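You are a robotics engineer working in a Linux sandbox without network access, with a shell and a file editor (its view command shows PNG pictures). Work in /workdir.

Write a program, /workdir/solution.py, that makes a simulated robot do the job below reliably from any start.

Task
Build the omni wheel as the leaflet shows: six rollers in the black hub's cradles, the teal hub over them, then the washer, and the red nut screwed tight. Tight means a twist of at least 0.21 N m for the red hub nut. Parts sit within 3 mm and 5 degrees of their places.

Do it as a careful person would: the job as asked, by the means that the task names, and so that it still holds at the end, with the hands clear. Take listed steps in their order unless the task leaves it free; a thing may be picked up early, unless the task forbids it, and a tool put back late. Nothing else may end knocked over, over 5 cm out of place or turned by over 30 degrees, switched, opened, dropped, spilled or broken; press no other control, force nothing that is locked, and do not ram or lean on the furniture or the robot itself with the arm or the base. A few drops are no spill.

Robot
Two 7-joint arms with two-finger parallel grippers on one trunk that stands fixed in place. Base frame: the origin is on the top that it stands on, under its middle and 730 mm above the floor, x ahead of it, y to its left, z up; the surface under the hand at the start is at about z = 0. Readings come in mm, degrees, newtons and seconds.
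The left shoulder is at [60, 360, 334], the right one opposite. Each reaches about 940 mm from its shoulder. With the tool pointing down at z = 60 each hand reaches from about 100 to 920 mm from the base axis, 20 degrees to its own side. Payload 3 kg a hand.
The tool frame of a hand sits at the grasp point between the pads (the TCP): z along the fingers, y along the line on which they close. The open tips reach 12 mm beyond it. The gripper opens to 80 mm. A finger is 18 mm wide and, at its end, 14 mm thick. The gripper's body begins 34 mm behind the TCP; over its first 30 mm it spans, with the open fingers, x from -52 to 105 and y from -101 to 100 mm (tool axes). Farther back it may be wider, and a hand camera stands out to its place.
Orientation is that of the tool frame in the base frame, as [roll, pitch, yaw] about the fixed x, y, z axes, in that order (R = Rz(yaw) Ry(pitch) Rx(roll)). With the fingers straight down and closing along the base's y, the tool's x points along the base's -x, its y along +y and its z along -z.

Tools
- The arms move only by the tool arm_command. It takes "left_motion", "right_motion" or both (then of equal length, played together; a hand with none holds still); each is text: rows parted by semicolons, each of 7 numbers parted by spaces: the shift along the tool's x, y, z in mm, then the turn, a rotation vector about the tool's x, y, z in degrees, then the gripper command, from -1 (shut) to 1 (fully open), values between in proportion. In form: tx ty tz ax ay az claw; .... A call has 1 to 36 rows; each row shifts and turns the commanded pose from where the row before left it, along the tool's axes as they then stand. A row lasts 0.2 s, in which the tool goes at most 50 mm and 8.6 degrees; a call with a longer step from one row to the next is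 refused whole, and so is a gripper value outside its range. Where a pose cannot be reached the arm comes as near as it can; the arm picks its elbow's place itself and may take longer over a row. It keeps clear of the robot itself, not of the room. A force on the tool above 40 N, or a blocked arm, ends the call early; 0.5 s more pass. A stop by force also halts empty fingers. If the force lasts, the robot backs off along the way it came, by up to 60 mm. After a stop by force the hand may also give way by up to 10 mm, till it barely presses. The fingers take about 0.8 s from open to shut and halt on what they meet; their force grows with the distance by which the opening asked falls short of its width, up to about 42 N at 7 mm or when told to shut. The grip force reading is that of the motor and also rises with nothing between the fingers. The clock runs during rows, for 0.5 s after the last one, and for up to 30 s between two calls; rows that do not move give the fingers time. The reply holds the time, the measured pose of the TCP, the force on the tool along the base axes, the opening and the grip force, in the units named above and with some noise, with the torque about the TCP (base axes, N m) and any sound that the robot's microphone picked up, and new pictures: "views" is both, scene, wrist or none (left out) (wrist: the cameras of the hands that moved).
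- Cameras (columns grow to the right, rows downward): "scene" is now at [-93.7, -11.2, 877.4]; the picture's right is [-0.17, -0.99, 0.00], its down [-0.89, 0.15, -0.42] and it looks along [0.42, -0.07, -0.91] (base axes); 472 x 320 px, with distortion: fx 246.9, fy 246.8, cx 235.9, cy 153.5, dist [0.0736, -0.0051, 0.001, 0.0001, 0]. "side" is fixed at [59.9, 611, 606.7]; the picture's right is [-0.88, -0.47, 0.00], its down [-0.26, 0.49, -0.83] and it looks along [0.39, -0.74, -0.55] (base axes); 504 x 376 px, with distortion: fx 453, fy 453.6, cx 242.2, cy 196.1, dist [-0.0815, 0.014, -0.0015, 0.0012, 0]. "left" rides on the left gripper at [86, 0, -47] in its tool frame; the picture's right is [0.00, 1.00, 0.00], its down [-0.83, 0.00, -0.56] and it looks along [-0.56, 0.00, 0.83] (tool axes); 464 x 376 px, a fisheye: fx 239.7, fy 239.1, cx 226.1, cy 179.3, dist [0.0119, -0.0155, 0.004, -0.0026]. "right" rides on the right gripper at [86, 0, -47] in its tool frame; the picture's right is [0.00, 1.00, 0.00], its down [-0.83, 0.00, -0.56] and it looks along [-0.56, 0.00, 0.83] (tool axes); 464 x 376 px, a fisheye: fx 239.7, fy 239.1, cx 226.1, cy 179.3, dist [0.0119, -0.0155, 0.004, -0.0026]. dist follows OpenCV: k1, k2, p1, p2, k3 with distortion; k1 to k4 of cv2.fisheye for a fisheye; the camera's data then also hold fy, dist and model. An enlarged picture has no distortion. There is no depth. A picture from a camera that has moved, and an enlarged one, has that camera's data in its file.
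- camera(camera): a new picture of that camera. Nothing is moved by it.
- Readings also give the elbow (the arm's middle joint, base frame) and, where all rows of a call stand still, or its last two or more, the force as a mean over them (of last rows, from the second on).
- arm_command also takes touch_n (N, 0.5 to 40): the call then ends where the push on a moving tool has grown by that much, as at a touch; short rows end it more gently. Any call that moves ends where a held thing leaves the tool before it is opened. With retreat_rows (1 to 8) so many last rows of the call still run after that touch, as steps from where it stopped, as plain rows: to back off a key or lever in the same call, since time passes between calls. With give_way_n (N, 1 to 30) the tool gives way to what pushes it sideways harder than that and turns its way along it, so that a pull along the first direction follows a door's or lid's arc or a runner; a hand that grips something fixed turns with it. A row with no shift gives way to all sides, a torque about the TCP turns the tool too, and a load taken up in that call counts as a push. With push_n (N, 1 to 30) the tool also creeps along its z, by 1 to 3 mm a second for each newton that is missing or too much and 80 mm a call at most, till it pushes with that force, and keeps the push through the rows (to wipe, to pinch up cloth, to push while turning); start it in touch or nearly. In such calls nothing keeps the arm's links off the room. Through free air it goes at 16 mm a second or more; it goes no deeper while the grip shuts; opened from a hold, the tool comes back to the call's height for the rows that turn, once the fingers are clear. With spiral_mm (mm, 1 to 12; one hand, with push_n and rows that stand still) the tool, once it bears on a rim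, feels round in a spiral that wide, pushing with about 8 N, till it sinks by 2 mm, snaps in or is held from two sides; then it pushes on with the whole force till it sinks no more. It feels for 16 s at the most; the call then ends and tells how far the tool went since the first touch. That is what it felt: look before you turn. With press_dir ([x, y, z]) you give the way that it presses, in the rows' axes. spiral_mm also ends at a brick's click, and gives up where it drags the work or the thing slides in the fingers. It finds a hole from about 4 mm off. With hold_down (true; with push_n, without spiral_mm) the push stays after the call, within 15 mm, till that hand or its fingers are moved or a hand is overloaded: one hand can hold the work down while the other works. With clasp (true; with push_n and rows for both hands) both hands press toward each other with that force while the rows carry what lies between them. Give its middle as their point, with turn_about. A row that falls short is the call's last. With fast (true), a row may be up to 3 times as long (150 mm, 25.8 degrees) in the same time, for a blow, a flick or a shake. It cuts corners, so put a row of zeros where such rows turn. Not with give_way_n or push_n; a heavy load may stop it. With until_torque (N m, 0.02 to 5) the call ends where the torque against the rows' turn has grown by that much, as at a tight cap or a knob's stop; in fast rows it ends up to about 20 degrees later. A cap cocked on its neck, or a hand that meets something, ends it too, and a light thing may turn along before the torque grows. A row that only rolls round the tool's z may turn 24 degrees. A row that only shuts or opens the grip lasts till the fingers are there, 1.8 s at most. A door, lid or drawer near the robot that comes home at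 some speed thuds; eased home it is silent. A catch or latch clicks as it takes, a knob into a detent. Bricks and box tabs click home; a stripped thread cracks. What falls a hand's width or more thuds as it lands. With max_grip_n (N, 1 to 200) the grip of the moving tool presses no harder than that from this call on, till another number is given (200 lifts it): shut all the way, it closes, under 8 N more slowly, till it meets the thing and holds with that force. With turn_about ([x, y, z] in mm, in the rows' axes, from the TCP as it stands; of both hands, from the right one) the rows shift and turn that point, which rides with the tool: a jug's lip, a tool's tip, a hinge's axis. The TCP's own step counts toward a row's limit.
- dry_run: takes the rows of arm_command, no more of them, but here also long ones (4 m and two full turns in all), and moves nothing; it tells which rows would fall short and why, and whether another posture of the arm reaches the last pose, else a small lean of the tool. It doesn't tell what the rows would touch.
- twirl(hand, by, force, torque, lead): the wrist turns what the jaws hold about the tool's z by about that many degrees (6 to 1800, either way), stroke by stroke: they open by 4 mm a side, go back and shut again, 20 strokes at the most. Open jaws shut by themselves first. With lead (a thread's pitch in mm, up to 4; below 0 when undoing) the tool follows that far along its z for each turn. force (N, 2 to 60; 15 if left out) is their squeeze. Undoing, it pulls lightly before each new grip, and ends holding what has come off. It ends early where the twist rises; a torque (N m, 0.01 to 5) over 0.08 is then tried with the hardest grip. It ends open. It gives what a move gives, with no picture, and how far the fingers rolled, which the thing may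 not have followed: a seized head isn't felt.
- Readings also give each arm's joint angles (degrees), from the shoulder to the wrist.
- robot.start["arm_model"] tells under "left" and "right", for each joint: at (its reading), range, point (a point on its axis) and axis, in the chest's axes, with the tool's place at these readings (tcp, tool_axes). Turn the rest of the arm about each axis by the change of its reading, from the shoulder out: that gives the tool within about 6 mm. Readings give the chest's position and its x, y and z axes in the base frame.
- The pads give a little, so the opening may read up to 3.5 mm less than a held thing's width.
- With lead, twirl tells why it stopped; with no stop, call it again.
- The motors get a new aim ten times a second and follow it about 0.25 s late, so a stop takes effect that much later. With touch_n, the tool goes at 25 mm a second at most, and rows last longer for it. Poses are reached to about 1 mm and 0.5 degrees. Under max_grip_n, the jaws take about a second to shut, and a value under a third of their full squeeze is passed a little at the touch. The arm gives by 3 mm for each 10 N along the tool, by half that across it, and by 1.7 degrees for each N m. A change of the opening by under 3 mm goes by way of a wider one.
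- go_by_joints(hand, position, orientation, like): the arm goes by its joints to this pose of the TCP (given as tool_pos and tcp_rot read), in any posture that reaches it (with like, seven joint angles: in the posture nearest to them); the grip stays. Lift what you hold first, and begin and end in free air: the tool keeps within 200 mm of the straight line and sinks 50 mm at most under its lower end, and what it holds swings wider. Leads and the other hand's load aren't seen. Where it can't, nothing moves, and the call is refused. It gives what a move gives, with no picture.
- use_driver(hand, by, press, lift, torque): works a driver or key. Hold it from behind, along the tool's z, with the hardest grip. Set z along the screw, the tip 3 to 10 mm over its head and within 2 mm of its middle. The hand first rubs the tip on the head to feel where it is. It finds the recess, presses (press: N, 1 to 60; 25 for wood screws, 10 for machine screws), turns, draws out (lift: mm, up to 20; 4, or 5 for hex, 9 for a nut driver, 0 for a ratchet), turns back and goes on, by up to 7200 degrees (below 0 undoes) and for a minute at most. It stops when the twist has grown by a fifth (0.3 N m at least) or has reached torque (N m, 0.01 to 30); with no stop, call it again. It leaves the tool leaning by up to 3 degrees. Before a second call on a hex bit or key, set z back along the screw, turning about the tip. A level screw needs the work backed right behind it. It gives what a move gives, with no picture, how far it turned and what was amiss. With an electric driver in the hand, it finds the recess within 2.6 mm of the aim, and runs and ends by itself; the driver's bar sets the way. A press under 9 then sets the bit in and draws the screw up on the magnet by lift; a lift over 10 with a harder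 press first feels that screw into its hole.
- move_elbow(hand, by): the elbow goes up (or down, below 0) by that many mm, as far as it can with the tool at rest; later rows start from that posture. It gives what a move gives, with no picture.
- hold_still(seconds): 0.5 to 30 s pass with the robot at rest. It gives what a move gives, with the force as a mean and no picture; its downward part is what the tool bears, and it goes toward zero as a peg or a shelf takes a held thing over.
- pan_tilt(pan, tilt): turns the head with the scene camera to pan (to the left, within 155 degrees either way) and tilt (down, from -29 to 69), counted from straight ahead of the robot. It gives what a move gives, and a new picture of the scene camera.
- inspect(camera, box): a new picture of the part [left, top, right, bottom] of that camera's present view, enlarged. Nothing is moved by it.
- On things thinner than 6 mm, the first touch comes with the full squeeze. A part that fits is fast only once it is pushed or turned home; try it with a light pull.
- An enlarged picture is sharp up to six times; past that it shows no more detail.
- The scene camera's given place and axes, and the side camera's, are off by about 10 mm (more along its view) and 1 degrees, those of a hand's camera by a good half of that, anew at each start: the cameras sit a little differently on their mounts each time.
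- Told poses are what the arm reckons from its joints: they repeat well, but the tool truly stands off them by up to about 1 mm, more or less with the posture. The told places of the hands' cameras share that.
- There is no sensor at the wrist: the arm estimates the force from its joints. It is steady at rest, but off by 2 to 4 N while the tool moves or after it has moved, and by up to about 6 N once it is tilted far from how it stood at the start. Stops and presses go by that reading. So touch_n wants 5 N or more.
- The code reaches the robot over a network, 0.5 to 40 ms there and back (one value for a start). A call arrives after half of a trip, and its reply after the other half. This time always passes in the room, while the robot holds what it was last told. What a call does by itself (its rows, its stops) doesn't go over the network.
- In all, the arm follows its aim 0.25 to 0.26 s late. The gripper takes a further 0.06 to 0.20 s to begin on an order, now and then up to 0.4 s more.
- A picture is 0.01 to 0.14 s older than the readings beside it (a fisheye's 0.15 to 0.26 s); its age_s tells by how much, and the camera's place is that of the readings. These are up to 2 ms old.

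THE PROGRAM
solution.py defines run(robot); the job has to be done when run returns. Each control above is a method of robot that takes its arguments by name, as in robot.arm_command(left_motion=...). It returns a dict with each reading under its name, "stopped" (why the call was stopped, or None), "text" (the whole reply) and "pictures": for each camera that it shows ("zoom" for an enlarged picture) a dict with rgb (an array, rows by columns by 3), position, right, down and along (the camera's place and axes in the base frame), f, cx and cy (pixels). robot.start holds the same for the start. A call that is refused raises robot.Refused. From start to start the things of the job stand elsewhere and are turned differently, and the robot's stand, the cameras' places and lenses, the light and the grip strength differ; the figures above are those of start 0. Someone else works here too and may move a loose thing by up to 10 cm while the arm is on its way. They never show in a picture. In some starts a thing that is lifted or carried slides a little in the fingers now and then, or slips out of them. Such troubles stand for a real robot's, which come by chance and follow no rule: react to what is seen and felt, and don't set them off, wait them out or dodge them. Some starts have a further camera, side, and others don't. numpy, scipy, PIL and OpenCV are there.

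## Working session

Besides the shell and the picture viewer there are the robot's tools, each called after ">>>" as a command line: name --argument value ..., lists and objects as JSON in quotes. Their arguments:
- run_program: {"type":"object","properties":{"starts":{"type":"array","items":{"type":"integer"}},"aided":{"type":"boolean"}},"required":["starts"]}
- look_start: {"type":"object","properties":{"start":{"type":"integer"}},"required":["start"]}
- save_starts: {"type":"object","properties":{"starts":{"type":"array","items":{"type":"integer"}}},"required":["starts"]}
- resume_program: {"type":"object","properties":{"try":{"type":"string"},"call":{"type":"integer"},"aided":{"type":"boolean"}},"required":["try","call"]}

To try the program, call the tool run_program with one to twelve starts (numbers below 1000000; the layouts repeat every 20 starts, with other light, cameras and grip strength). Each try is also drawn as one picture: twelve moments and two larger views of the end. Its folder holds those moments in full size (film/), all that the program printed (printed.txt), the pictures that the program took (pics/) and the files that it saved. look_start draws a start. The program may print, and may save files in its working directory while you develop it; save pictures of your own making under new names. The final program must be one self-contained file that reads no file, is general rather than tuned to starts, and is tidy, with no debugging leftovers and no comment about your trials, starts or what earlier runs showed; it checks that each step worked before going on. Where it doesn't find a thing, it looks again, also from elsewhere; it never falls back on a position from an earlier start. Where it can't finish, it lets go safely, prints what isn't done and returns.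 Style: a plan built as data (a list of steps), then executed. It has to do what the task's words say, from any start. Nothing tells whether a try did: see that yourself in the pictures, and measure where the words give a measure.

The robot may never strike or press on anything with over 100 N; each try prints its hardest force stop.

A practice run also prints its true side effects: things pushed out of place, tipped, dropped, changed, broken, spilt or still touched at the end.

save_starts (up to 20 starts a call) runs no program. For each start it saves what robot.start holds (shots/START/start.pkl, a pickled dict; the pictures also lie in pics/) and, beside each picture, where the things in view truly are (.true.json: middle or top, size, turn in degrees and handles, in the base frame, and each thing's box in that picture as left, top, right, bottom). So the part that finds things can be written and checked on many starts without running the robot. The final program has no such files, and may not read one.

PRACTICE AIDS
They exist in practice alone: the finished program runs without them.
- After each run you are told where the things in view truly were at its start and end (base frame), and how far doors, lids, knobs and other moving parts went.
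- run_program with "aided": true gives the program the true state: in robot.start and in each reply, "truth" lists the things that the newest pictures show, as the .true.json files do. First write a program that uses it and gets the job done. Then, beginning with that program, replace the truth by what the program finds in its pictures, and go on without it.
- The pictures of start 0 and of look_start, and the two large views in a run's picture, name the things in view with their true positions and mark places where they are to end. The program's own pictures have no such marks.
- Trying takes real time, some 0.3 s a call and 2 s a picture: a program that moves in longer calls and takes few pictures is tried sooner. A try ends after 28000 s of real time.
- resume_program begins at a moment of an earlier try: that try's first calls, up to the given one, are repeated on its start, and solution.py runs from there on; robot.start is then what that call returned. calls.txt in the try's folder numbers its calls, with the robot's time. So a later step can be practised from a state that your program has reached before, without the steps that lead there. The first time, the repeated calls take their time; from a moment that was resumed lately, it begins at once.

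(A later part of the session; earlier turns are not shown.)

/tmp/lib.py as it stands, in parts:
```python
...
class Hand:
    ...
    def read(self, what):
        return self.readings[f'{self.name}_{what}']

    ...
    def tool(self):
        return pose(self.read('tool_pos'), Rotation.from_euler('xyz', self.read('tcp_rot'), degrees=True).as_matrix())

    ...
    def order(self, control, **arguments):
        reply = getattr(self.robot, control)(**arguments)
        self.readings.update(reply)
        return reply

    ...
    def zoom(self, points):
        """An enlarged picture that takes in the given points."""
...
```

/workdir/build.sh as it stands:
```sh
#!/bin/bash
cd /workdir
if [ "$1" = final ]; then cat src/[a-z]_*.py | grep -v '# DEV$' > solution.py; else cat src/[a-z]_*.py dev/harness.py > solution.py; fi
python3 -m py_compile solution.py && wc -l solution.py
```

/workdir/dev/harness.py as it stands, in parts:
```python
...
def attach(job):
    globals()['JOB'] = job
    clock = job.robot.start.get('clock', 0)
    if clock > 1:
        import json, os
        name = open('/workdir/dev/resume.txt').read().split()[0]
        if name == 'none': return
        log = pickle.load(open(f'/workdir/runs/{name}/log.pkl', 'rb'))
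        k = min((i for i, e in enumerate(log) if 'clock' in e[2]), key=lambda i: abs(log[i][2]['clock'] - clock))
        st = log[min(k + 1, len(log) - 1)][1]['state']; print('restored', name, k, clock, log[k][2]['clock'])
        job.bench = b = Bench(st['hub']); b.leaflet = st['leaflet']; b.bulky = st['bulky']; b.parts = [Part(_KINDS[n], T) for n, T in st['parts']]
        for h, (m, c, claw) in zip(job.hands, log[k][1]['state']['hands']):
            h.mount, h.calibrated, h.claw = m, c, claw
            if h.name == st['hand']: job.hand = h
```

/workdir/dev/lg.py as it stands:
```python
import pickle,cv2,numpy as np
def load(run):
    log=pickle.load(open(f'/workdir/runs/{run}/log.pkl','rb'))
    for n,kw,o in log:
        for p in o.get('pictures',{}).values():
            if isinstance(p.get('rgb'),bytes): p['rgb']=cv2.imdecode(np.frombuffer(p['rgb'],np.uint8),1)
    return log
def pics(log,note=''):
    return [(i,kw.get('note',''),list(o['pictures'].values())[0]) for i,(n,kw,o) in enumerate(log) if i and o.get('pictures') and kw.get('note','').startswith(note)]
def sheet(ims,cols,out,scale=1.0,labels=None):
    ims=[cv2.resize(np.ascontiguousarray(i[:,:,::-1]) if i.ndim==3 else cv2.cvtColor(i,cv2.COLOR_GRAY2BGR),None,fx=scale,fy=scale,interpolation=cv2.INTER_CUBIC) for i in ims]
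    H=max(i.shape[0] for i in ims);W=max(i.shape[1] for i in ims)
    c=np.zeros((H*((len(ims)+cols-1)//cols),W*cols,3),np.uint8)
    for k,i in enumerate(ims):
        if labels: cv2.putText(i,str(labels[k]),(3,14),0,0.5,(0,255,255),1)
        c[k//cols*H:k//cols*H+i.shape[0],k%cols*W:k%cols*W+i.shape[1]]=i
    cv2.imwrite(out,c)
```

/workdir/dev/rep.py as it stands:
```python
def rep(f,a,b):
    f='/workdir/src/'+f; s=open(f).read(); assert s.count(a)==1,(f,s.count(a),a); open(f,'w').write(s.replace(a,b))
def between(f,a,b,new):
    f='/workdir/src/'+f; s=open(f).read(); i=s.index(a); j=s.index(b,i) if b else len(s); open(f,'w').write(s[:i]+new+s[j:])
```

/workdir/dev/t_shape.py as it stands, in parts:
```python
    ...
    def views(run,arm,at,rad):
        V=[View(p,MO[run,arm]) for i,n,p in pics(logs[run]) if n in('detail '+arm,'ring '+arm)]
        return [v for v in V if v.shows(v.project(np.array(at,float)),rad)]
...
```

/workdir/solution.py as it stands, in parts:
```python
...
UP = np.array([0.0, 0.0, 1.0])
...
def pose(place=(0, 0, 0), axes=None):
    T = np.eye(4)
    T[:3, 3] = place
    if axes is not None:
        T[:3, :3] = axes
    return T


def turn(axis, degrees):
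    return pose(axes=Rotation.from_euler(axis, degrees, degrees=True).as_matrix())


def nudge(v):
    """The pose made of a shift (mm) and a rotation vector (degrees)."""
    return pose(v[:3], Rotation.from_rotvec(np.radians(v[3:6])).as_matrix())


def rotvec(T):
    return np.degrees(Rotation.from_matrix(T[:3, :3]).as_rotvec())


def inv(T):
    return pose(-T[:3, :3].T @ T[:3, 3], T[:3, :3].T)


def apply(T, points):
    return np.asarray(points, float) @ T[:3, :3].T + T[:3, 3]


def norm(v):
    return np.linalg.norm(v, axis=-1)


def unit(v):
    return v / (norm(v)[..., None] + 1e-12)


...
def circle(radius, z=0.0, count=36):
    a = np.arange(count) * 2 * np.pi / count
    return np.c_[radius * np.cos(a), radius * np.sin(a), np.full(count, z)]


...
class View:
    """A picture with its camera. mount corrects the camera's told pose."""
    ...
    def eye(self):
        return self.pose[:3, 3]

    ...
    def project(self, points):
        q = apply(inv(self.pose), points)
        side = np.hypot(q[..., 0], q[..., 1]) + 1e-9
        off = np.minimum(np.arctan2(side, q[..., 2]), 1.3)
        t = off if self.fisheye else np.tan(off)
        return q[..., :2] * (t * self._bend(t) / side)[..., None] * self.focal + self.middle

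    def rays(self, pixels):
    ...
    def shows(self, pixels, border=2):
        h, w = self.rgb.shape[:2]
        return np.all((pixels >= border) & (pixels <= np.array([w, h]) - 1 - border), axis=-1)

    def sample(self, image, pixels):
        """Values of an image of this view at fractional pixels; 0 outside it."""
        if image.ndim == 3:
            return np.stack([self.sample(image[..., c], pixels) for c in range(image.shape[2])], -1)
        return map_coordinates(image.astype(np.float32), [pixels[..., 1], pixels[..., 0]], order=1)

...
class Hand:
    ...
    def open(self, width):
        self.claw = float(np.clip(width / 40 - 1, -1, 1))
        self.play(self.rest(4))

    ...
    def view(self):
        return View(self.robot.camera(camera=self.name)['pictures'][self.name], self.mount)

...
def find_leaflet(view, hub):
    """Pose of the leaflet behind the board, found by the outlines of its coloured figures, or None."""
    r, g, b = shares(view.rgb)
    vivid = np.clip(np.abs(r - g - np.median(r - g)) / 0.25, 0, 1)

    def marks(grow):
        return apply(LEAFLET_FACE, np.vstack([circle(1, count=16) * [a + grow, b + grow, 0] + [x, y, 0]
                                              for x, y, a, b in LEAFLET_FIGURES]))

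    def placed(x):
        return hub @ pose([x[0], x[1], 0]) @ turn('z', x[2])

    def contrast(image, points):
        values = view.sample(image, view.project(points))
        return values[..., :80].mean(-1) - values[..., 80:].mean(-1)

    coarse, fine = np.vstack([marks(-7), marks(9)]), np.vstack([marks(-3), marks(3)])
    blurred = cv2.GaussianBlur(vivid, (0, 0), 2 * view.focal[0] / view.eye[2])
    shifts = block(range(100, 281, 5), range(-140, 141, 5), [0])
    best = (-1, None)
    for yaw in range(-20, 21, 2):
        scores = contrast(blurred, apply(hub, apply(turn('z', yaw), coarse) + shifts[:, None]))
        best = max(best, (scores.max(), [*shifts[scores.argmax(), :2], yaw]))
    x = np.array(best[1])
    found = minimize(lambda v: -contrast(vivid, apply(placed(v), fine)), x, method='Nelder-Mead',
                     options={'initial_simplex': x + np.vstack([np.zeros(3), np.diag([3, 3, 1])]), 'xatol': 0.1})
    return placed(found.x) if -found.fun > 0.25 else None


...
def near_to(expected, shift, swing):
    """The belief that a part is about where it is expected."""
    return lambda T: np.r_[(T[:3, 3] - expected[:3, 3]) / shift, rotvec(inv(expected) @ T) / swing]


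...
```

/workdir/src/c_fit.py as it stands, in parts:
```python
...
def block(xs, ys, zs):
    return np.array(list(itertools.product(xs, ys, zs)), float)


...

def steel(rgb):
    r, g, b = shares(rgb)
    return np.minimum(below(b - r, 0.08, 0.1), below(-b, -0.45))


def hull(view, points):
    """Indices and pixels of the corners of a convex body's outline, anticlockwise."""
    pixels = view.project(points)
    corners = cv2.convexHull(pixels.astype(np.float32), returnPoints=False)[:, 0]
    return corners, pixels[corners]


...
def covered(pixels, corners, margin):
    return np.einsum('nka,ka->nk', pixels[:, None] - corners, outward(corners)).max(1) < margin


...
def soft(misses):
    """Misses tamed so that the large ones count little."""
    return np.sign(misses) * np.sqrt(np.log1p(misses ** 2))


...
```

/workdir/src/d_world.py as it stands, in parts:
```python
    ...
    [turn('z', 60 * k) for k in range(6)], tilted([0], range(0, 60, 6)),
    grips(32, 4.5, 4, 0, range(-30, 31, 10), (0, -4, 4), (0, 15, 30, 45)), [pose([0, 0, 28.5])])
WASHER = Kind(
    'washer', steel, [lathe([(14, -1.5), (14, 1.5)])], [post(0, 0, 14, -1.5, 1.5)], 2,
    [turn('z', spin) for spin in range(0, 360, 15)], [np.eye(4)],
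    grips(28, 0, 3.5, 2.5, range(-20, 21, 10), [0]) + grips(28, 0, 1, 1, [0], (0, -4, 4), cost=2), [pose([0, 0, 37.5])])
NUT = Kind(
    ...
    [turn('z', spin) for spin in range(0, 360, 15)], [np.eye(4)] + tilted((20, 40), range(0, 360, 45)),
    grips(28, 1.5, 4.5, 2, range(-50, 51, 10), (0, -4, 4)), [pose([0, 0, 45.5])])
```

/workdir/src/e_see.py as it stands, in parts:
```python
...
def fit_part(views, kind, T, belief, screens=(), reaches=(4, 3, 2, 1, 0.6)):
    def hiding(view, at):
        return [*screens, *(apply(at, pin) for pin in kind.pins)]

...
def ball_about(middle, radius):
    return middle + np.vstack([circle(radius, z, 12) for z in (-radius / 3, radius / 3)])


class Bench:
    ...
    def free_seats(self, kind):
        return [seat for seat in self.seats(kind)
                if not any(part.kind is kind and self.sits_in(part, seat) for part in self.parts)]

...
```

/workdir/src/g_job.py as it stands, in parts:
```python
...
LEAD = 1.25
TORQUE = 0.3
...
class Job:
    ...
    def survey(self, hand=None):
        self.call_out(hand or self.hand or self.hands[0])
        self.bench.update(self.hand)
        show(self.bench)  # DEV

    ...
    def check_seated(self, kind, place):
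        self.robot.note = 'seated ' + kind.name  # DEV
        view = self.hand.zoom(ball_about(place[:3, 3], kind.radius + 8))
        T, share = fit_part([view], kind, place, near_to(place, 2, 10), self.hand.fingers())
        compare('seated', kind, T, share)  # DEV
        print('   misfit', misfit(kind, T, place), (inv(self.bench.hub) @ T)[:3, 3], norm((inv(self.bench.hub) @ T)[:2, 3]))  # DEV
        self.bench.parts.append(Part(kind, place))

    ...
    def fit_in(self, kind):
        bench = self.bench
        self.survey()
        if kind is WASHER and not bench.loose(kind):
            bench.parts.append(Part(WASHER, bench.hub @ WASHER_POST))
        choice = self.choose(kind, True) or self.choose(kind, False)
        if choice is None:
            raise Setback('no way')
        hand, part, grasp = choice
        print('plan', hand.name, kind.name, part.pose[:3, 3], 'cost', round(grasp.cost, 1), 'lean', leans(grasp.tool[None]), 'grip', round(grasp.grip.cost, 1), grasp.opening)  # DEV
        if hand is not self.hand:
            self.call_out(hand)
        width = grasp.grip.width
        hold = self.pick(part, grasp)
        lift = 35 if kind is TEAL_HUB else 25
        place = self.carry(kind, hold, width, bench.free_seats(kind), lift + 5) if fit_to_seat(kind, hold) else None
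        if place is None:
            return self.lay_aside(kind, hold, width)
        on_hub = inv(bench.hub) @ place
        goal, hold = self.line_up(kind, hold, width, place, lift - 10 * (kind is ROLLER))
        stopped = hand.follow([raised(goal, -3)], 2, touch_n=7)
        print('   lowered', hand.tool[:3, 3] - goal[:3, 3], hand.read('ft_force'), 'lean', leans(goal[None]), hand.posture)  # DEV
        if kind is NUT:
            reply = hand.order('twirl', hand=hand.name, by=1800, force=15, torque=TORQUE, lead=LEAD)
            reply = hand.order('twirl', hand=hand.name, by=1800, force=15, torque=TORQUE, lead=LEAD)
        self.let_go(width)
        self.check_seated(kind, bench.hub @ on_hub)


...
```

```bash
cd /workdir && cat runs/016_start19/printed.txt | cut -c1-330
```

```text
left mount [-1.33 -2.79  0.89] [ 0.11 -0.18 -0.7 ] hub [328.55  79.61   8.  ] 0.384182083764622 yaw -0.03679433355535377
leaflet [590.17  64.42   0.  ] 1.1449483659675164 bulky [(array([ 583. , -343. ,   47.5]), array([130. , 190. ,  47.5]))]
   seen teal hub [ 238.3 -136.1   15.6] yaw 11.5 tilt 0.3 | err [ 0.3 -1.1 -0.4] true yaw 161.0 tilt 0 z [8.0, 23.0]
   seen nut [411.2 -62.   16. ] yaw 122.9 tilt 10.5 | err [0.2 0.  1. ] true yaw -116.0 tilt 0 z [8.0, 21.0]
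[36] survey t=504 cpu=10: 8 parts, 6 seated
SETBACK no way
[39] survey t=511 cpu=10: 8 parts, 6 seated
plan left teal hub [ 238.25 -136.06   15.58] cost 0.0 lean [0.31] grip 0.0 42
   [43] close teal hub [ 238.1 -135.6   15.5] yaw 11.3 tilt 0.2 share 0.95 | err [ 0.1 -0.6 -0.5] true yaw 161.0 tilt 0 z [8.0, 23.0]
   gripped 31.2 16.5 posture [ 58.9  30.5   9.6 129.7 -13.6  20.7  90.9]
   [52] held teal hub [ 238.3 -135.5   55.2] yaw 11.7 tilt 0.3 share 0.96 | err [ 0.3 -0.5  0.2] true yaw 162.0 tilt 0 z [48.0, 63.0] in hand [-0.54  0.06 11.91] axis [  0.1   0.2 -57.3]
   ring [ 0.16  0.13 -0.06]
   [56] held teal hub [327.7  80.4  65.3] yaw -3.3 tilt 0.3 share 0.98 | err [0.7 0.4 0.3] true yaw 147.0 tilt 0 z [57.0, 73.0] in hand [-0.4   0.19 14.23] axis [ -0.1   0.2 -57.3]
   [62] arm_command stopped: stopped in row 20 (left hand): touch
   lowered [0.2  0.12 1.23] [-0.1, -0.2, 2.6] lean [0.21] [ 36.4  15.2   7.  156.2 -12.4   8.9  58.5]
   [65] seated teal hub [328.7  79.6  30. ] yaw -0.0 tilt 0.2 share 0.81 | err [ 0.7 -0.4 -0. ] true yaw 150.0 tilt 0 z [22.0, 37.0]
   misfit (np.float64(1.466940063138359), 0.20639506961695558) [-0.04 -0.12 29.96] 0.12869008896274237
[70] survey t=555 cpu=12: 8 parts, 7 seated
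plan left washer [ 368.56 -165.28   18.5 ] cost 0.0 lean [0.] grip 0.0 38
   [74] close washer [ 370.3 -164.6   17.4] yaw -4.0 tilt 5.2 share 0.88 | err [ 2.3  0.4 -1.6] true yaw -90.0 tilt 0 z [17.0, 20.0]
   gripped 26.8 16.4 posture [ 48.   39.8  10.5 110.9  -3.2  31.3  70.1]
   [83] held washer [ 371.8 -164.7   56.6] yaw -4.9 tilt 18.5 share 0.35 | err [-0.2 -1.7 -2.4] true yaw -90.0 tilt 1 z [57.0, 60.0] in hand [ 2.5 -1.4 10.1] axis [-12.5  -5.7 -55.6]
SETBACK the washer is not seen in the fingers
```

```bash
cd /workdir && python3 - <<'EOF'
import sys; sys.path.insert(0,'dev')
from lg import *
log=load('016_start19')
P=pics(log)
sel=[(i,n,p) for i,n,p in P if i in (56,65,70,74,83,55)]
sheet([p['rgb'] for i,_,p in sel],3,'/tmp/a.png',1.1,[f'{i} {n}' for i,n,p in sel])
EOF
```

```text
(no output)
```

View /tmp/a.png

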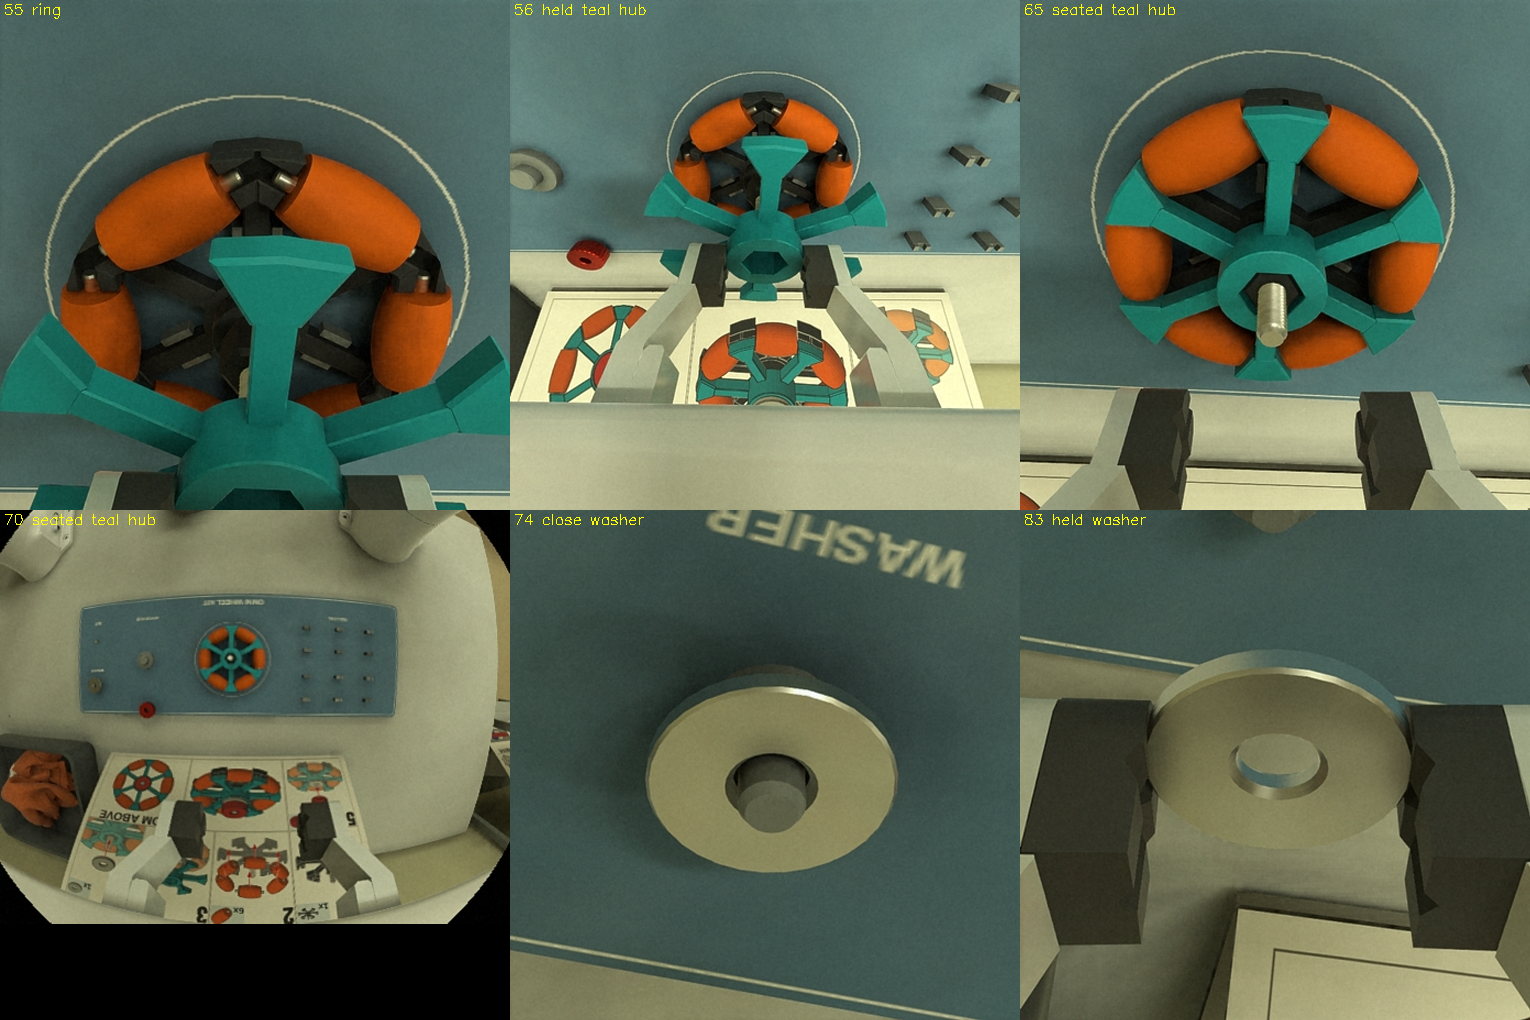

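```bash
cd /workdir && cat > dev/t_wash.py <<'EOF'
import sys,time; sys.path.insert(0,'dev'); sys.path.insert(0,'.')
from lg import *
from solution import *
F=pickle.load(open('runs/016_start19/fits.pkl','rb')); log=load('016_start19')
F=[f for f in F if f['kind']=='washer']
ims=[]
for f,T in zip(F,[pose([368.5,-165.3,18.5]),F[1]['tool']@pose([1.5,0,9.3])@turn('y',180)]):
    v=View(log[f['i']][2]['pictures']['zoom'],f['mount'])
    P=T@pose([0,0,1.5])
    steps=np.arange(-18,18,0.05); y,x=np.meshgrid(steps,steps)
    im=v.sample(v.rgb,v.project(apply(P,np.stack([x,y,0*x],-1)))).astype(np.uint8).copy()
    for r in (4,5,13,14): cv2.circle(im,(360,360),r*20,(255,0,0),1,cv2.LINE_AA)
    ims.append(im); print(f['truth'],f['tool'][:3,3])
sheet(ims,2,'/tmp/a.png',1)
EOF
python3 dev/t_wash.py
```

```text
[{'name': 'steel hub washer', 'centre': [368.0, -165.0, 19.0], 'size': [28.0, 28.0, 3.0], 'yaw': -90.0, 'tilt': 0, 'foot_top_z': [17.0, 20.0]}] [ 368.  -165.4   66.5]
[{'name': 'steel hub washer', 'centre': [372.0, -163.0, 59.0], 'size': [28.0, 28.0, 3.0], 'yaw': -90.0, 'tilt': 1, 'foot_top_z': [57.0, 60.0]}] [ 374.8 -162.6   66.4]
```

View /tmp/a.png

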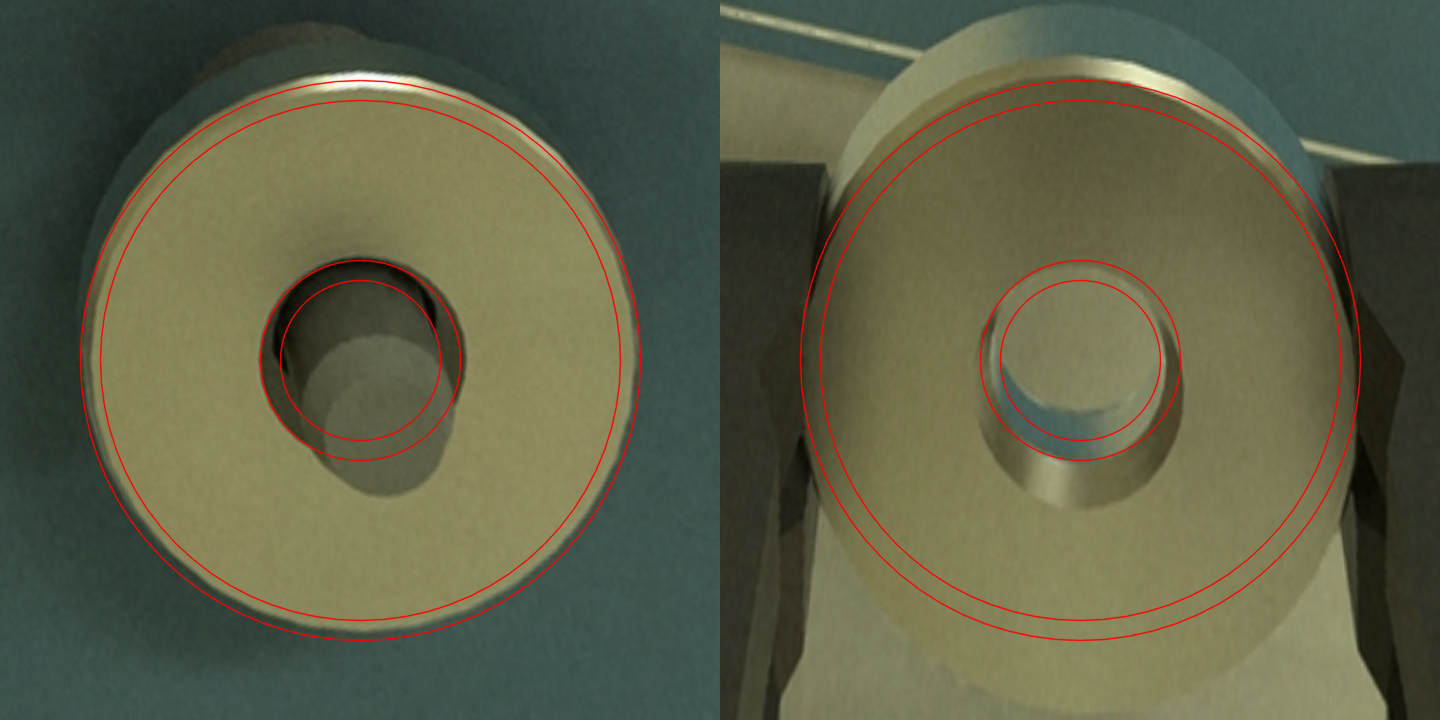

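```bash
cd /workdir && cat >> src/c_fit.py <<'EOF'


def slopes(view, blur):
    """How fast the three colours change along the picture's columns and rows, per blur pixels."""
    image = np.log(cv2.GaussianBlur(view.rgb.astype(np.float32), (0, 0), blur) + 12)
    return np.stack(np.gradient(image, axis=(1, 0)), -1) * blur


def edge_strength(field, pixels, normals):
    """From 0 to 1: how clearly an edge crosses each normal at its pixel."""
    flat = pixels.astype(np.float32).reshape(-1, len(normals), 2)
    found = np.stack([cv2.remap(field[:, :, c], flat, None, cv2.INTER_LINEAR) for c in range(3)], -2)
    across = norm((found * normals[:, None]).sum(-1))
    along = norm((found * normals[:, None, ::-1] * [1, -1]).sum(-1))
    excess = np.maximum(across - 1.5 * along, 0)
    return excess / (excess + 0.02)


def rim_points(view, rims, T, screens):
    """Visible points of round edges at pose T, and their normals in the picture.

    Each rim is (radius, z, the range of its outward direction's share towards the camera in which it shows)."""
    toward = unit(apply(inv(T), view.eye) * [1, 1, 0])
    rings = [circle(1, count=int(6 * radius)) for radius, _, _ in rims]
    points = np.vstack([ring[(ring @ toward >= low) & (ring @ toward <= high)] * radius + UP * z
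                        for ring, (radius, z, (low, high)) in zip(rings, rims)])
    pixels = view.project(apply(T, points))
    tangents = unit(view.project(apply(T @ turn('z', 0.5), points)) - pixels)
    keep = view.shows(pixels, 4)
    for screen in screens:
        keep &= ~covered(pixels, hull(view, screen)[1], 0.4 * view.focal[0] / norm(T[:3, 3] - view.eye))
    return points[keep], tangents[keep, ::-1] * [1, -1]


def fit_rims(view, rims, starts, belief, screens, reach):
    """Pose within reach mm of one of the starts at which round edges of any colour match best, and how well."""
    scale = view.focal[0] / norm(starts[0][:3, 3] - view.eye)
    coarse, fine = (slopes(view, max(0.7, blur * scale)) for blur in (0.25, 0.1))
    steps = np.arange(-reach, reach + 0.1, 0.35) * scale
    shifts = block(steps, steps, [0])[:, :2]
    guesses = []
    for T in starts:
        points, normals = rim_points(view, rims, T, screens)
        if len(points) > 30:
            scores = edge_strength(coarse, view.project(apply(T, points)) + shifts[:, None], normals).mean(1)
            ray = view.rays(view.project(T[:3, 3]) + shifts[scores.argmax()])
            T = pose(view.eye + ray * norm(T[:3, 3] - view.eye), T[:3, :3])
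            guesses.append((scores.max() - (soft(belief(T)) ** 2).sum() / 200, T))
    best = (starts[0], 0.0, -np.inf)
    for _, T in sorted(guesses, key=lambda guess: -guess[0])[:3]:
        for field, size in ((coarse, 1.0), (fine, 0.3)):
            points, normals = rim_points(view, rims, T, screens)
            axes = np.column_stack([*view.pose[:3, :2].T, 3 * unit(T[:3, 3] - view.eye)])

            def placed(x):
                return pose(axes @ x[:3]) @ T @ nudge([0, 0, 0, *(5 * x[3:]), 0])

            def match(P):
                return edge_strength(field, view.project(apply(P, points)), normals).mean()

            found = minimize(lambda x: (belief(placed(x)) ** 2).sum() / 200 - match(placed(x)), np.zeros(5), method='Nelder-Mead',
                             options={'initial_simplex': size * 0.3 * np.eye(6, 5, -1), 'xatol': 0.02, 'fatol': 1e-3})
            T = placed(found.x)
        best = max(best, (T, match(T), -found.fun), key=lambda fit: fit[2])
    return best[:2]
EOF
./build.sh; cat > dev/t_wash.py <<'EOF'
import sys,time; sys.path.insert(0,'dev'); sys.path.insert(0,'.')
from lg import *
from solution import *
F=pickle.load(open('runs/016_start19/fits.pkl','rb')); log=load('016_start19')
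F=[f for f in F if f['kind']=='washer']
def mk(p): return [(p[0],1.5,(-1,1)),(p[1],1.5-p[2],(0,1)),(p[1],-1.5+p[2],(0.2,1)),(p[3],1.5,(-1,1)),(p[4],1.5-p[5],(-1,0))]
p=np.array([13.6,14,.4,5.1,4.4,.7])
def drawr(v,rims,T,scr,k=2):
    im=cv2.resize(v.rgb,None,fx=k,fy=k,interpolation=cv2.INTER_CUBIC)
    pts,n=rim_points(v,rims,T,scr); px=(v.project(apply(T,pts))+.5)*k-.5
    for q in px: cv2.circle(im,tuple(np.round(q*16).astype(int)),20,(255,0,0),-1,cv2.LINE_AA,4)
    return im
V=[View(log[f['i']][2]['pictures']['zoom'],f['mount']) for f in F]
Ts=[pose([368.5,-165.3,18.5]),pose([372.5,-163.3,58])]
for it in range(3):
    ims=[]
    for k,(f,v) in enumerate(zip(F,V)):
        t=time.time(); T=Ts[k]
        starts=[pose(unit(T[:3,3]-v.eye)*d)@T for d in (0,-3,3)]
        T,sh=fit_rims(v,mk(p),starts,near_to(T,3,8),f['fingers'],4); Ts[k]=T
        print(T[:3,3],f['truth'][0]['centre'],rotvec(T),sh,time.time()-t)
        ims.append(drawr(v,mk(p),T,f['fingers']))
    FL=[slopes(v,0.1*v.focal[0]/norm(T[:3,3]-v.eye)) for v,T in zip(V,Ts)]
    def sc(x):
        s=0
        for v,T,f,fl in zip(V,Ts,F,FL):
            pts,n=rim_points(v,mk(x),T,f['fingers']); s+=edge_strength(fl,v.project(apply(T,pts)),n).mean()
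        return -s
    p=minimize(sc,p,method='Nelder-Mead',options={'initial_simplex':p+0.1*np.eye(7,6,-1)}).x; print(p)
sheet(ims,2,'/tmp/a.png',0.8)
EOF
python3 dev/t_wash.py
```

```text
1583 solution.py
[ 368.35 -165.22   18.65] [368.0, -165.0, 19.0] [0.09 0.1  0.  ] 0.7808759335298303 5.115945100784302
[ 372.25 -163.38   58.44] [372.0, -163.0, 59.0] [ 0.55  0.1  -0.  ] 0.7265755250894138 2.9182562828063965
[13.56 14.    0.38  5.2   4.33  0.74]
[ 368.41 -165.19   18.61] [368.0, -165.0, 19.0] [ 0.02 -0.2  -0.  ] 0.7809048771462344 3.2042219638824463
[ 372.31 -163.33   58.39] [372.0, -163.0, 59.0] [ 0.83 -0.01 -0.01] 0.7624267689934554 2.803304672241211
[13.56 14.    0.38  5.18  4.35  0.74]
[ 368.37 -165.21   18.65] [368.0, -165.0, 19.0] [ 0.02 -0.17 -0.  ] 0.781425396289382 3.142732858657837
[ 372.4  -163.3    58.32] [372.0, -163.0, 59.0] [ 0.87 -0.11 -0.01] 0.7618048670058543 3.3504250049591064
[13.55 14.    0.38  5.19  4.36  0.75]
```

View /tmp/a.png

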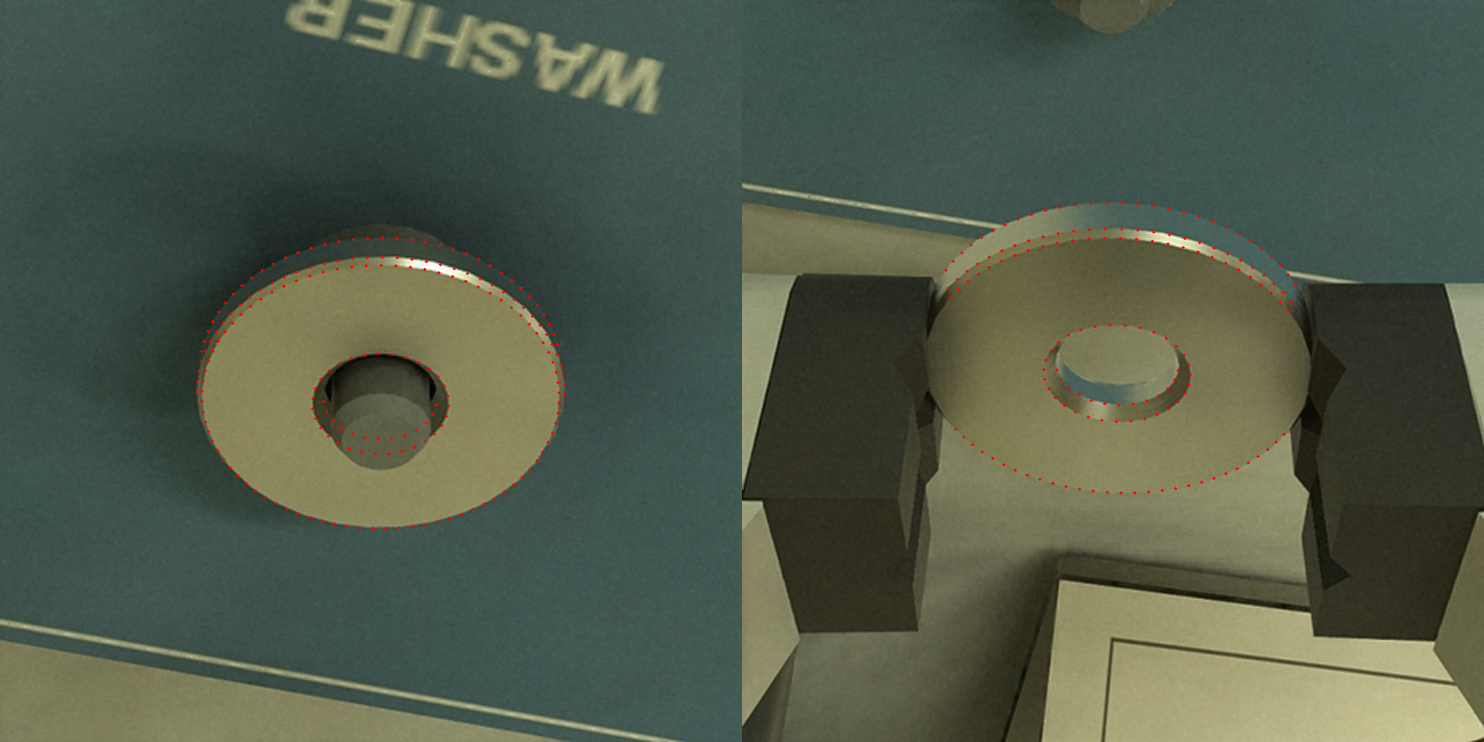

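```bash
cd /workdir && cat > /tmp/e.py <<'EOF'
import sys; sys.path.insert(0,'/workdir/dev')
from rep import *
rep('c_fit.py',"    return np.stack(np.gradient(image, axis=(1, 0)), -1) * blur","    return [np.stack(np.gradient(image[..., c], axis=(1, 0)), -1) * blur for c in range(3)]")
rep('c_fit.py',"cv2.remap(field[:, :, c], flat, None, cv2.INTER_LINEAR) for c in range(3)","cv2.remap(plane, flat, None, cv2.INTER_LINEAR) for plane in field")
between('c_fit.py',"def steel(","def hull(","")
rep('d_world.py',"'washer', steel,","'washer', None,")
rep('d_world.py',"[pose([0, 0, 28.5])]","[pose([0, 0, 29.7])]")
rep('d_world.py',"[pose([0, 0, 37.5])])","[pose([0, 0, 38.7])])\nWASHER_RIMS = [(13.56, 1.5, (-1, 1)), (14, 1.12, (0, 1)), (14, -1.12, (0.2, 1)), (5.19, 1.5, (-1, 1)), (4.35, 0.75, (-1, 0))]")
rep('d_world.py',"[pose([0, 0, 45.5])]","[pose([0, 0, 46.7])]")
rep('e_see.py',"""    def hiding(view, at):""","""    if kind is WASHER:
        ray = unit(T[:3, 3] - views[0].eye)
        starts = [pose(ray * further) @ T for further in (0, -3, 3)]
        T, match = fit_rims(views[0], WASHER_RIMS, starts, belief, screens, reaches[0])
        return T, match / 0.75

    def hiding(view, at):""")
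rep('g_job.py',"""        self.survey()
        if kind is WASHER""","""        self.survey()
        if not bench.free_seats(kind):
            return
        if kind is WASHER""")
rep('g_job.py',"""            reply = hand.order('twirl', hand=hand.name, by=1800, force=15, torque=TORQUE, lead=LEAD)
            reply = hand.order('twirl', hand=hand.name, by=1800, force=15, torque=TORQUE, lead=LEAD)
""","""            hand.zoom(ball_about(place[:3, 3], 30))
            for _ in range(3):
                reply = hand.order('twirl', hand=hand.name, by=1800, force=15, torque=TORQUE, lead=LEAD)
                print(hand.tool[:3, 3] - goal[:3, 3], hand.opening, hand.read('wrist_torque'), hand.read('ft_force'))
                self.check_seated(kind, bench.hub @ on_hub)
""")
EOF
python3 /tmp/e.py && ./build.sh && echo 016_start19 > dev/resume.txt && sed -n 66,74p runs/016_start19/calls.txt; head -3 runs/016_start19/calls.txt; tail -20 runs/016_start19/calls.txt
```

```text
1590 solution.py
66 93.5 s arm_command
67 94.4 s go_by_joints
68 95.3 s arm_command
69 95.4 s camera
70 98.5 s arm_command
71 98.6 s dry_run
72 103.5 s arm_command
73 103.5 s inspect
74 105.2 s arm_command
1 1.9 s arm_command
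2 4.8 s go_by_joints
3 5.7 s arm_command
378 549.1 s arm_command
379 549.1 s inspect
380 549.4 s dry_run
381 553.2 s arm_command
382 554.0 s go_by_joints
383 554.9 s arm_command
384 554.9 s camera
385 556.7 s arm_command
386 556.7 s dry_run
387 561.7 s arm_command
388 561.7 s inspect
389 563.4 s arm_command
390 564.5 s arm_command
391 565.7 s arm_command
392 566.8 s arm_command
393 567.9 s arm_command
394 570.1 s arm_command
395 572.0 s arm_command
396 573.8 s arm_command
397 573.8 s inspect
```

>>> resume_program --try "016_start19" --call 384 --aided true

```text
start 19: the program ran to its end; ended at 839 s after 74 calls; force stops 0; side effects: none; picture: runs/017_start19/film.png
truly, at the start (base frame, mm): orange roller middle [459.0, 30.0, 10.0], turned 108.0 degrees; orange roller middle [203.0, 221.0, 10.0], turned -51.0 degrees; orange roller middle [240.0, 305.0, 18.0], turned -139.0 degrees; orange roller middle [200.0, -34.0, 10.0], turned 25.0 degrees; orange roller middle [469.0, 320.0, 10.0], turned -156.0 degrees; orange roller middle [403.0, 239.0, 18.0], turned -157.0 degrees; teal upper hub middle [238.0, -136.0, 16.0], turned 161.0 degrees; steel hub washer middle [368.0, -165.0, 19.0], turned -90.0 degrees; red hub nut middle [411.0, -62.0, 15.0], turned -116.0 degrees; leaflet middle [587.0, 64.0, 133.0], turned -89.0 degrees; orange club t-shirt middle [586.0, -350.0, 39.0], its own corners (two of the hem, then the upper outer ends) [[667.0, -354.0, 6.0], [591.0, -372.0, 5.0], [570.0, -251.0, 5.0], [647.0, -423.0, 7.0]], the middle of its top edge [494.0, -297.0, 6.0], 17% lying open; gray shirt tote middle [595.0, -340.0, 43.0], turned 90.0 degrees; black lower hub middle [328.0, 80.0, 31.0], turned -90.0 degrees; omni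 wheel kit board middle [320.0, 80.0, 12.0], turned -90.0 degrees
truly, at the end (base frame, mm): orange roller middle [292.0, 60.0, 19.0], turned 119.0 degrees; orange roller middle [364.0, 101.0, 19.0], turned -61.0 degrees; orange roller middle [292.0, 101.0, 19.0], turned -121.0 degrees; orange roller middle [328.0, 38.0, 19.0], turned 0.0 degrees; orange roller middle [364.0, 59.0, 19.0], turned -121.0 degrees; orange roller middle [328.0, 122.0, 19.0], turned 180.0 degrees; teal upper hub middle [328.0, 80.0, 30.0], turned 149.0 degrees; steel hub washer middle [328.0, 80.0, 38.0], turned -92.0 degrees; red hub nut middle [328.0, 80.0, 46.0], turned -120.0 degrees; leaflet middle [587.0, 64.0, 133.0], turned -89.0 degrees; black lower hub middle [328.0, 80.0, 31.0], turned -91.0 degrees; omni wheel kit board middle [320.0, 80.0, 12.0], turned -90.0 degrees
[2.45] [ 41.5  13.8   3.1 155.5 -10.4  12.3  69.3]
   [29] seated washer [328.7  80.2  39. ] yaw -0.0 tilt 0.1 share 1.03 | err [ 0.7 -0.8  0. ] true yaw -90.0 tilt 0 z [37.0, 40.0]
   misfit (np.float64(0.39477033222644015), 0.10004590622077401) [ 0.03  0.2  39.04] 0.20192821089272173
[34] survey t=598 cpu=3: 9 parts, 8 seated
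plan left nut [411.25 -61.96  16.03] cost 1.2 lean [10.53] grip 0.0 38
   [38] close nut [411.5 -61.6  15.3] yaw 126.3 tilt 0.5 share 0.95 | err [0.5 0.4 0.3] true yaw -116.0 tilt 0 z [8.0, 21.0]
   gripped 27.3 16.6 posture [ 41.8  32.9   7.3 125.2  -8.5  22.3   2.2]
   [47] held nut [412.2 -60.7  55.1] yaw 128.1 tilt 0.4 share 0.95 | err [0.2 0.3 1.1] true yaw -116.0 tilt 0 z [48.0, 61.0] in hand [0.8  0.99 9.04] axis [ -0.5  -0.7 -57.3]
   ring [ 0.28 -0.41  0.16]
   [51] held nut [328.8  80.7  76.7] yaw 134.9 tilt 0.0 share 0.92 | err [-0.2  0.7  0.7] true yaw -109.0 tilt 0 z [69.0, 82.0] in hand [0.82 1.08 8.79] axis [ -0.5  -0.7 -57.3]
   [57] arm_command stopped: stopped in row 10 (left hand): touch
   lowered [-0.43  0.45  7.94] [0.0, 0.1, 0.7] lean [0.85] [ 36.2  11.    8.6 157.5  -4.9  11.2   2.4]
   [59] twirl: clock: 693.9 | fingers rolled: 1140.0 | strokes: 7
[-0.93  1.55  5.64] 42.1 [-0.16, 0.02, -0.04] [0.1, 1.3, 0.9]
   [60] seated nut [328.2  78.8  50.9] yaw 133.3 tilt 1.2 share 0.97 | err [ 0.2 -1.2  0.9] true yaw -163.0 tilt 0 z [43.0, 56.0]
   misfit (np.float64(4.286236053165282), 1.1621703127196812) [-0.7  -0.72 50.87] 1.0008868473854577
   [61] twirl: clock: 755.3 | fingers rolled: 890.0 | strokes: 6
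[-0.53  1.65  3.24] 42.1 [0.02, -0.08, -0.01] [-0.6, -1.1, -0.1]
   [62] seated nut [328.5  78.3  48.2] yaw 133.3 tilt 1.3 share 0.80 | err [ 0.5 -1.7  1.2] true yaw 27.0 tilt 0 z [40.0, 53.0]
   misfit (np.float64(2.022396574398809), 1.3274367678799273) [-0.42 -1.26 48.22] 1.332411016550449
   [63] twirl: clock: 819.8 | fingers rolled: 900.0 | strokes: 6
[-0.23  2.35  5.04] 42.3 [-0.14, -0.17, 0.0] [-1.9, 0.0, 0.3]
   [64] seated nut [328.7  78.2  47.7] yaw 131.1 tilt 1.6 share 0.82 | err [ 0.7 -1.8  1.7] true yaw -120.0 tilt 0 z [40.0, 53.0]
   misfit (np.float64(1.7217372243312492), 1.6110864515461163) [-0.21 -1.41 47.66] 1.427784777877734
   [67] seated nut [328.5  78.8  47.9] yaw 135.4 tilt 0.9 share 0.89 | err [ 0.5 -1.2  1.9] true yaw -120.0 tilt 0 z [40.0, 53.0]
   misfit (np.float64(1.509392193829438), 0.8975615580557159) [-0.37 -0.77 47.94] 0.8580202907237824
[73] survey t=839 cpu=5: 12 parts, 12 seated
```

```bash
cd /workdir && cat runs/017_start19/printed.txt | cut -c1-700
```

```text
restored 016_start19 68 554.0 554.0
   seen nut [411.2 -62.   16. ] yaw 122.9 tilt 10.5 | err [0.2 0.  1. ] true yaw -116.0 tilt 0 z [8.0, 21.0]
[3] survey t=556 cpu=1: 8 parts, 7 seated
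plan left washer [ 368.56 -165.28   18.5 ] cost 0.0 lean [0.] grip 0.0 38
   [7] close washer [ 368.5 -164.9   18.5] yaw -0.0 tilt 0.3 share 1.04 | err [ 0.5  0.1 -0.5] true yaw -90.0 tilt 0 z [17.0, 20.0]
   gripped 27.0 16.4 posture [ 53.   38.9   6.3 112.1  -9.4  29.2  80.7]
   [16] held washer [ 368.  -165.7   58.2] yaw -0.6 tilt 2.5 share 1.03 | err [ 1.   0.3 -0.8] true yaw -90.0 tilt 2 z [57.0, 61.0] in hand [-0.05  0.13  8.76] axis [ -0.5   2.5 -57.2]
   ring [-0.07  0.23 -0.21]
   [20] held washer [327.3  79.7  69.3] yaw 0.1 tilt 0.4 share 1.04 | err [ 0.3 -0.3  0.3] true yaw -89.0 tilt 0 z [68.0, 71.0] in hand [0.41 0.27 8.26] axis [ -0.7   2.3 -57.2]
   [26] arm_command stopped: stopped in row 13 (left hand): touch
   lowered [ 1.   -0.07  3.15] [0.4, 0.3, 1.3] lean [2.45] [ 41.5  13.8   3.1 155.5 -10.4  12.3  69.3]
   [29] seated washer [328.7  80.2  39. ] yaw -0.0 tilt 0.1 share 1.03 | err [ 0.7 -0.8  0. ] true yaw -90.0 tilt 0 z [37.0, 40.0]
   misfit (np.float64(0.39477033222644015), 0.10004590622077401) [ 0.03  0.2  39.04] 0.20192821089272173
[34] survey t=598 cpu=3: 9 parts, 8 seated
plan left nut [411.25 -61.96  16.03] cost 1.2 lean [10.53] grip 0.0 38
   [38] close nut [411.5 -61.6  15.3] yaw 126.3 tilt 0.5 share 0.95 | err [0.5 0.4 0.3] true yaw -116.0 tilt 0 z [8.0, 21.0]
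   gripped 27.3 16.6 posture [ 41.8  32.9   7.3 125.2  -8.5  22.3   2.2]
   [47] held nut [412.2 -60.7  55.1] yaw 128.1 tilt 0.4 share 0.95 | err [0.2 0.3 1.1] true yaw -116.0 tilt 0 z [48.0, 61.0] in hand [0.8  0.99 9.04] axis [ -0.5  -0.7 -57.3]
   ring [ 0.28 -0.41  0.16]
   [51] held nut [328.8  80.7  76.7] yaw 134.9 tilt 0.0 share 0.92 | err [-0.2  0.7  0.7] true yaw -109.0 tilt 0 z [69.0, 82.0] in hand [0.82 1.08 8.79] axis [ -0.5  -0.7 -57.3]
   [57] arm_command stopped: stopped in row 10 (left hand): touch
   lowered [-0.43  0.45  7.94] [0.0, 0.1, 0.7] lean [0.85] [ 36.2  11.    8.6 157.5  -4.9  11.2   2.4]
   [59] twirl: clock: 693.9 | fingers rolled: 1140.0 | strokes: 7
[-0.93  1.55  5.64] 42.1 [-0.16, 0.02, -0.04] [0.1, 1.3, 0.9]
   [60] seated nut [328.2  78.8  50.9] yaw 133.3 tilt 1.2 share 0.97 | err [ 0.2 -1.2  0.9] true yaw -163.0 tilt 0 z [43.0, 56.0]
   misfit (np.float64(4.286236053165282), 1.1621703127196812) [-0.7  -0.72 50.87] 1.0008868473854577
   [61] twirl: clock: 755.3 | fingers rolled: 890.0 | strokes: 6
[-0.53  1.65  3.24] 42.1 [0.02, -0.08, -0.01] [-0.6, -1.1, -0.1]
   [62] seated nut [328.5  78.3  48.2] yaw 133.3 tilt 1.3 share 0.80 | err [ 0.5 -1.7  1.2] true yaw 27.0 tilt 0 z [40.0, 53.0]
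   misfit (np.float64(2.022396574398809), 1.3274367678799273) [-0.42 -1.26 48.22] 1.332411016550449
   [63] twirl: clock: 819.8 | fingers rolled: 900.0 | strokes: 6
[-0.23  2.35  5.04] 42.3 [-0.14, -0.17, 0.0] [-1.9, 0.0, 0.3]
   [64] seated nut [328.7  78.2  47.7] yaw 131.1 tilt 1.6 share 0.82 | err [ 0.7 -1.8  1.7] true yaw -120.0 tilt 0 z [40.0, 53.0]
   misfit (np.float64(1.7217372243312492), 1.6110864515461163) [-0.21 -1.41 47.66] 1.427784777877734
   [67] seated nut [328.5  78.8  47.9] yaw 135.4 tilt 0.9 share 0.89 | err [ 0.5 -1.2  1.9] true yaw -120.0 tilt 0 z [40.0, 53.0]
   misfit (np.float64(1.509392193829438), 0.8975615580557159) [-0.37 -0.77 47.94] 0.8580202907237824
[73] survey t=839 cpu=5: 12 parts, 12 seated
```

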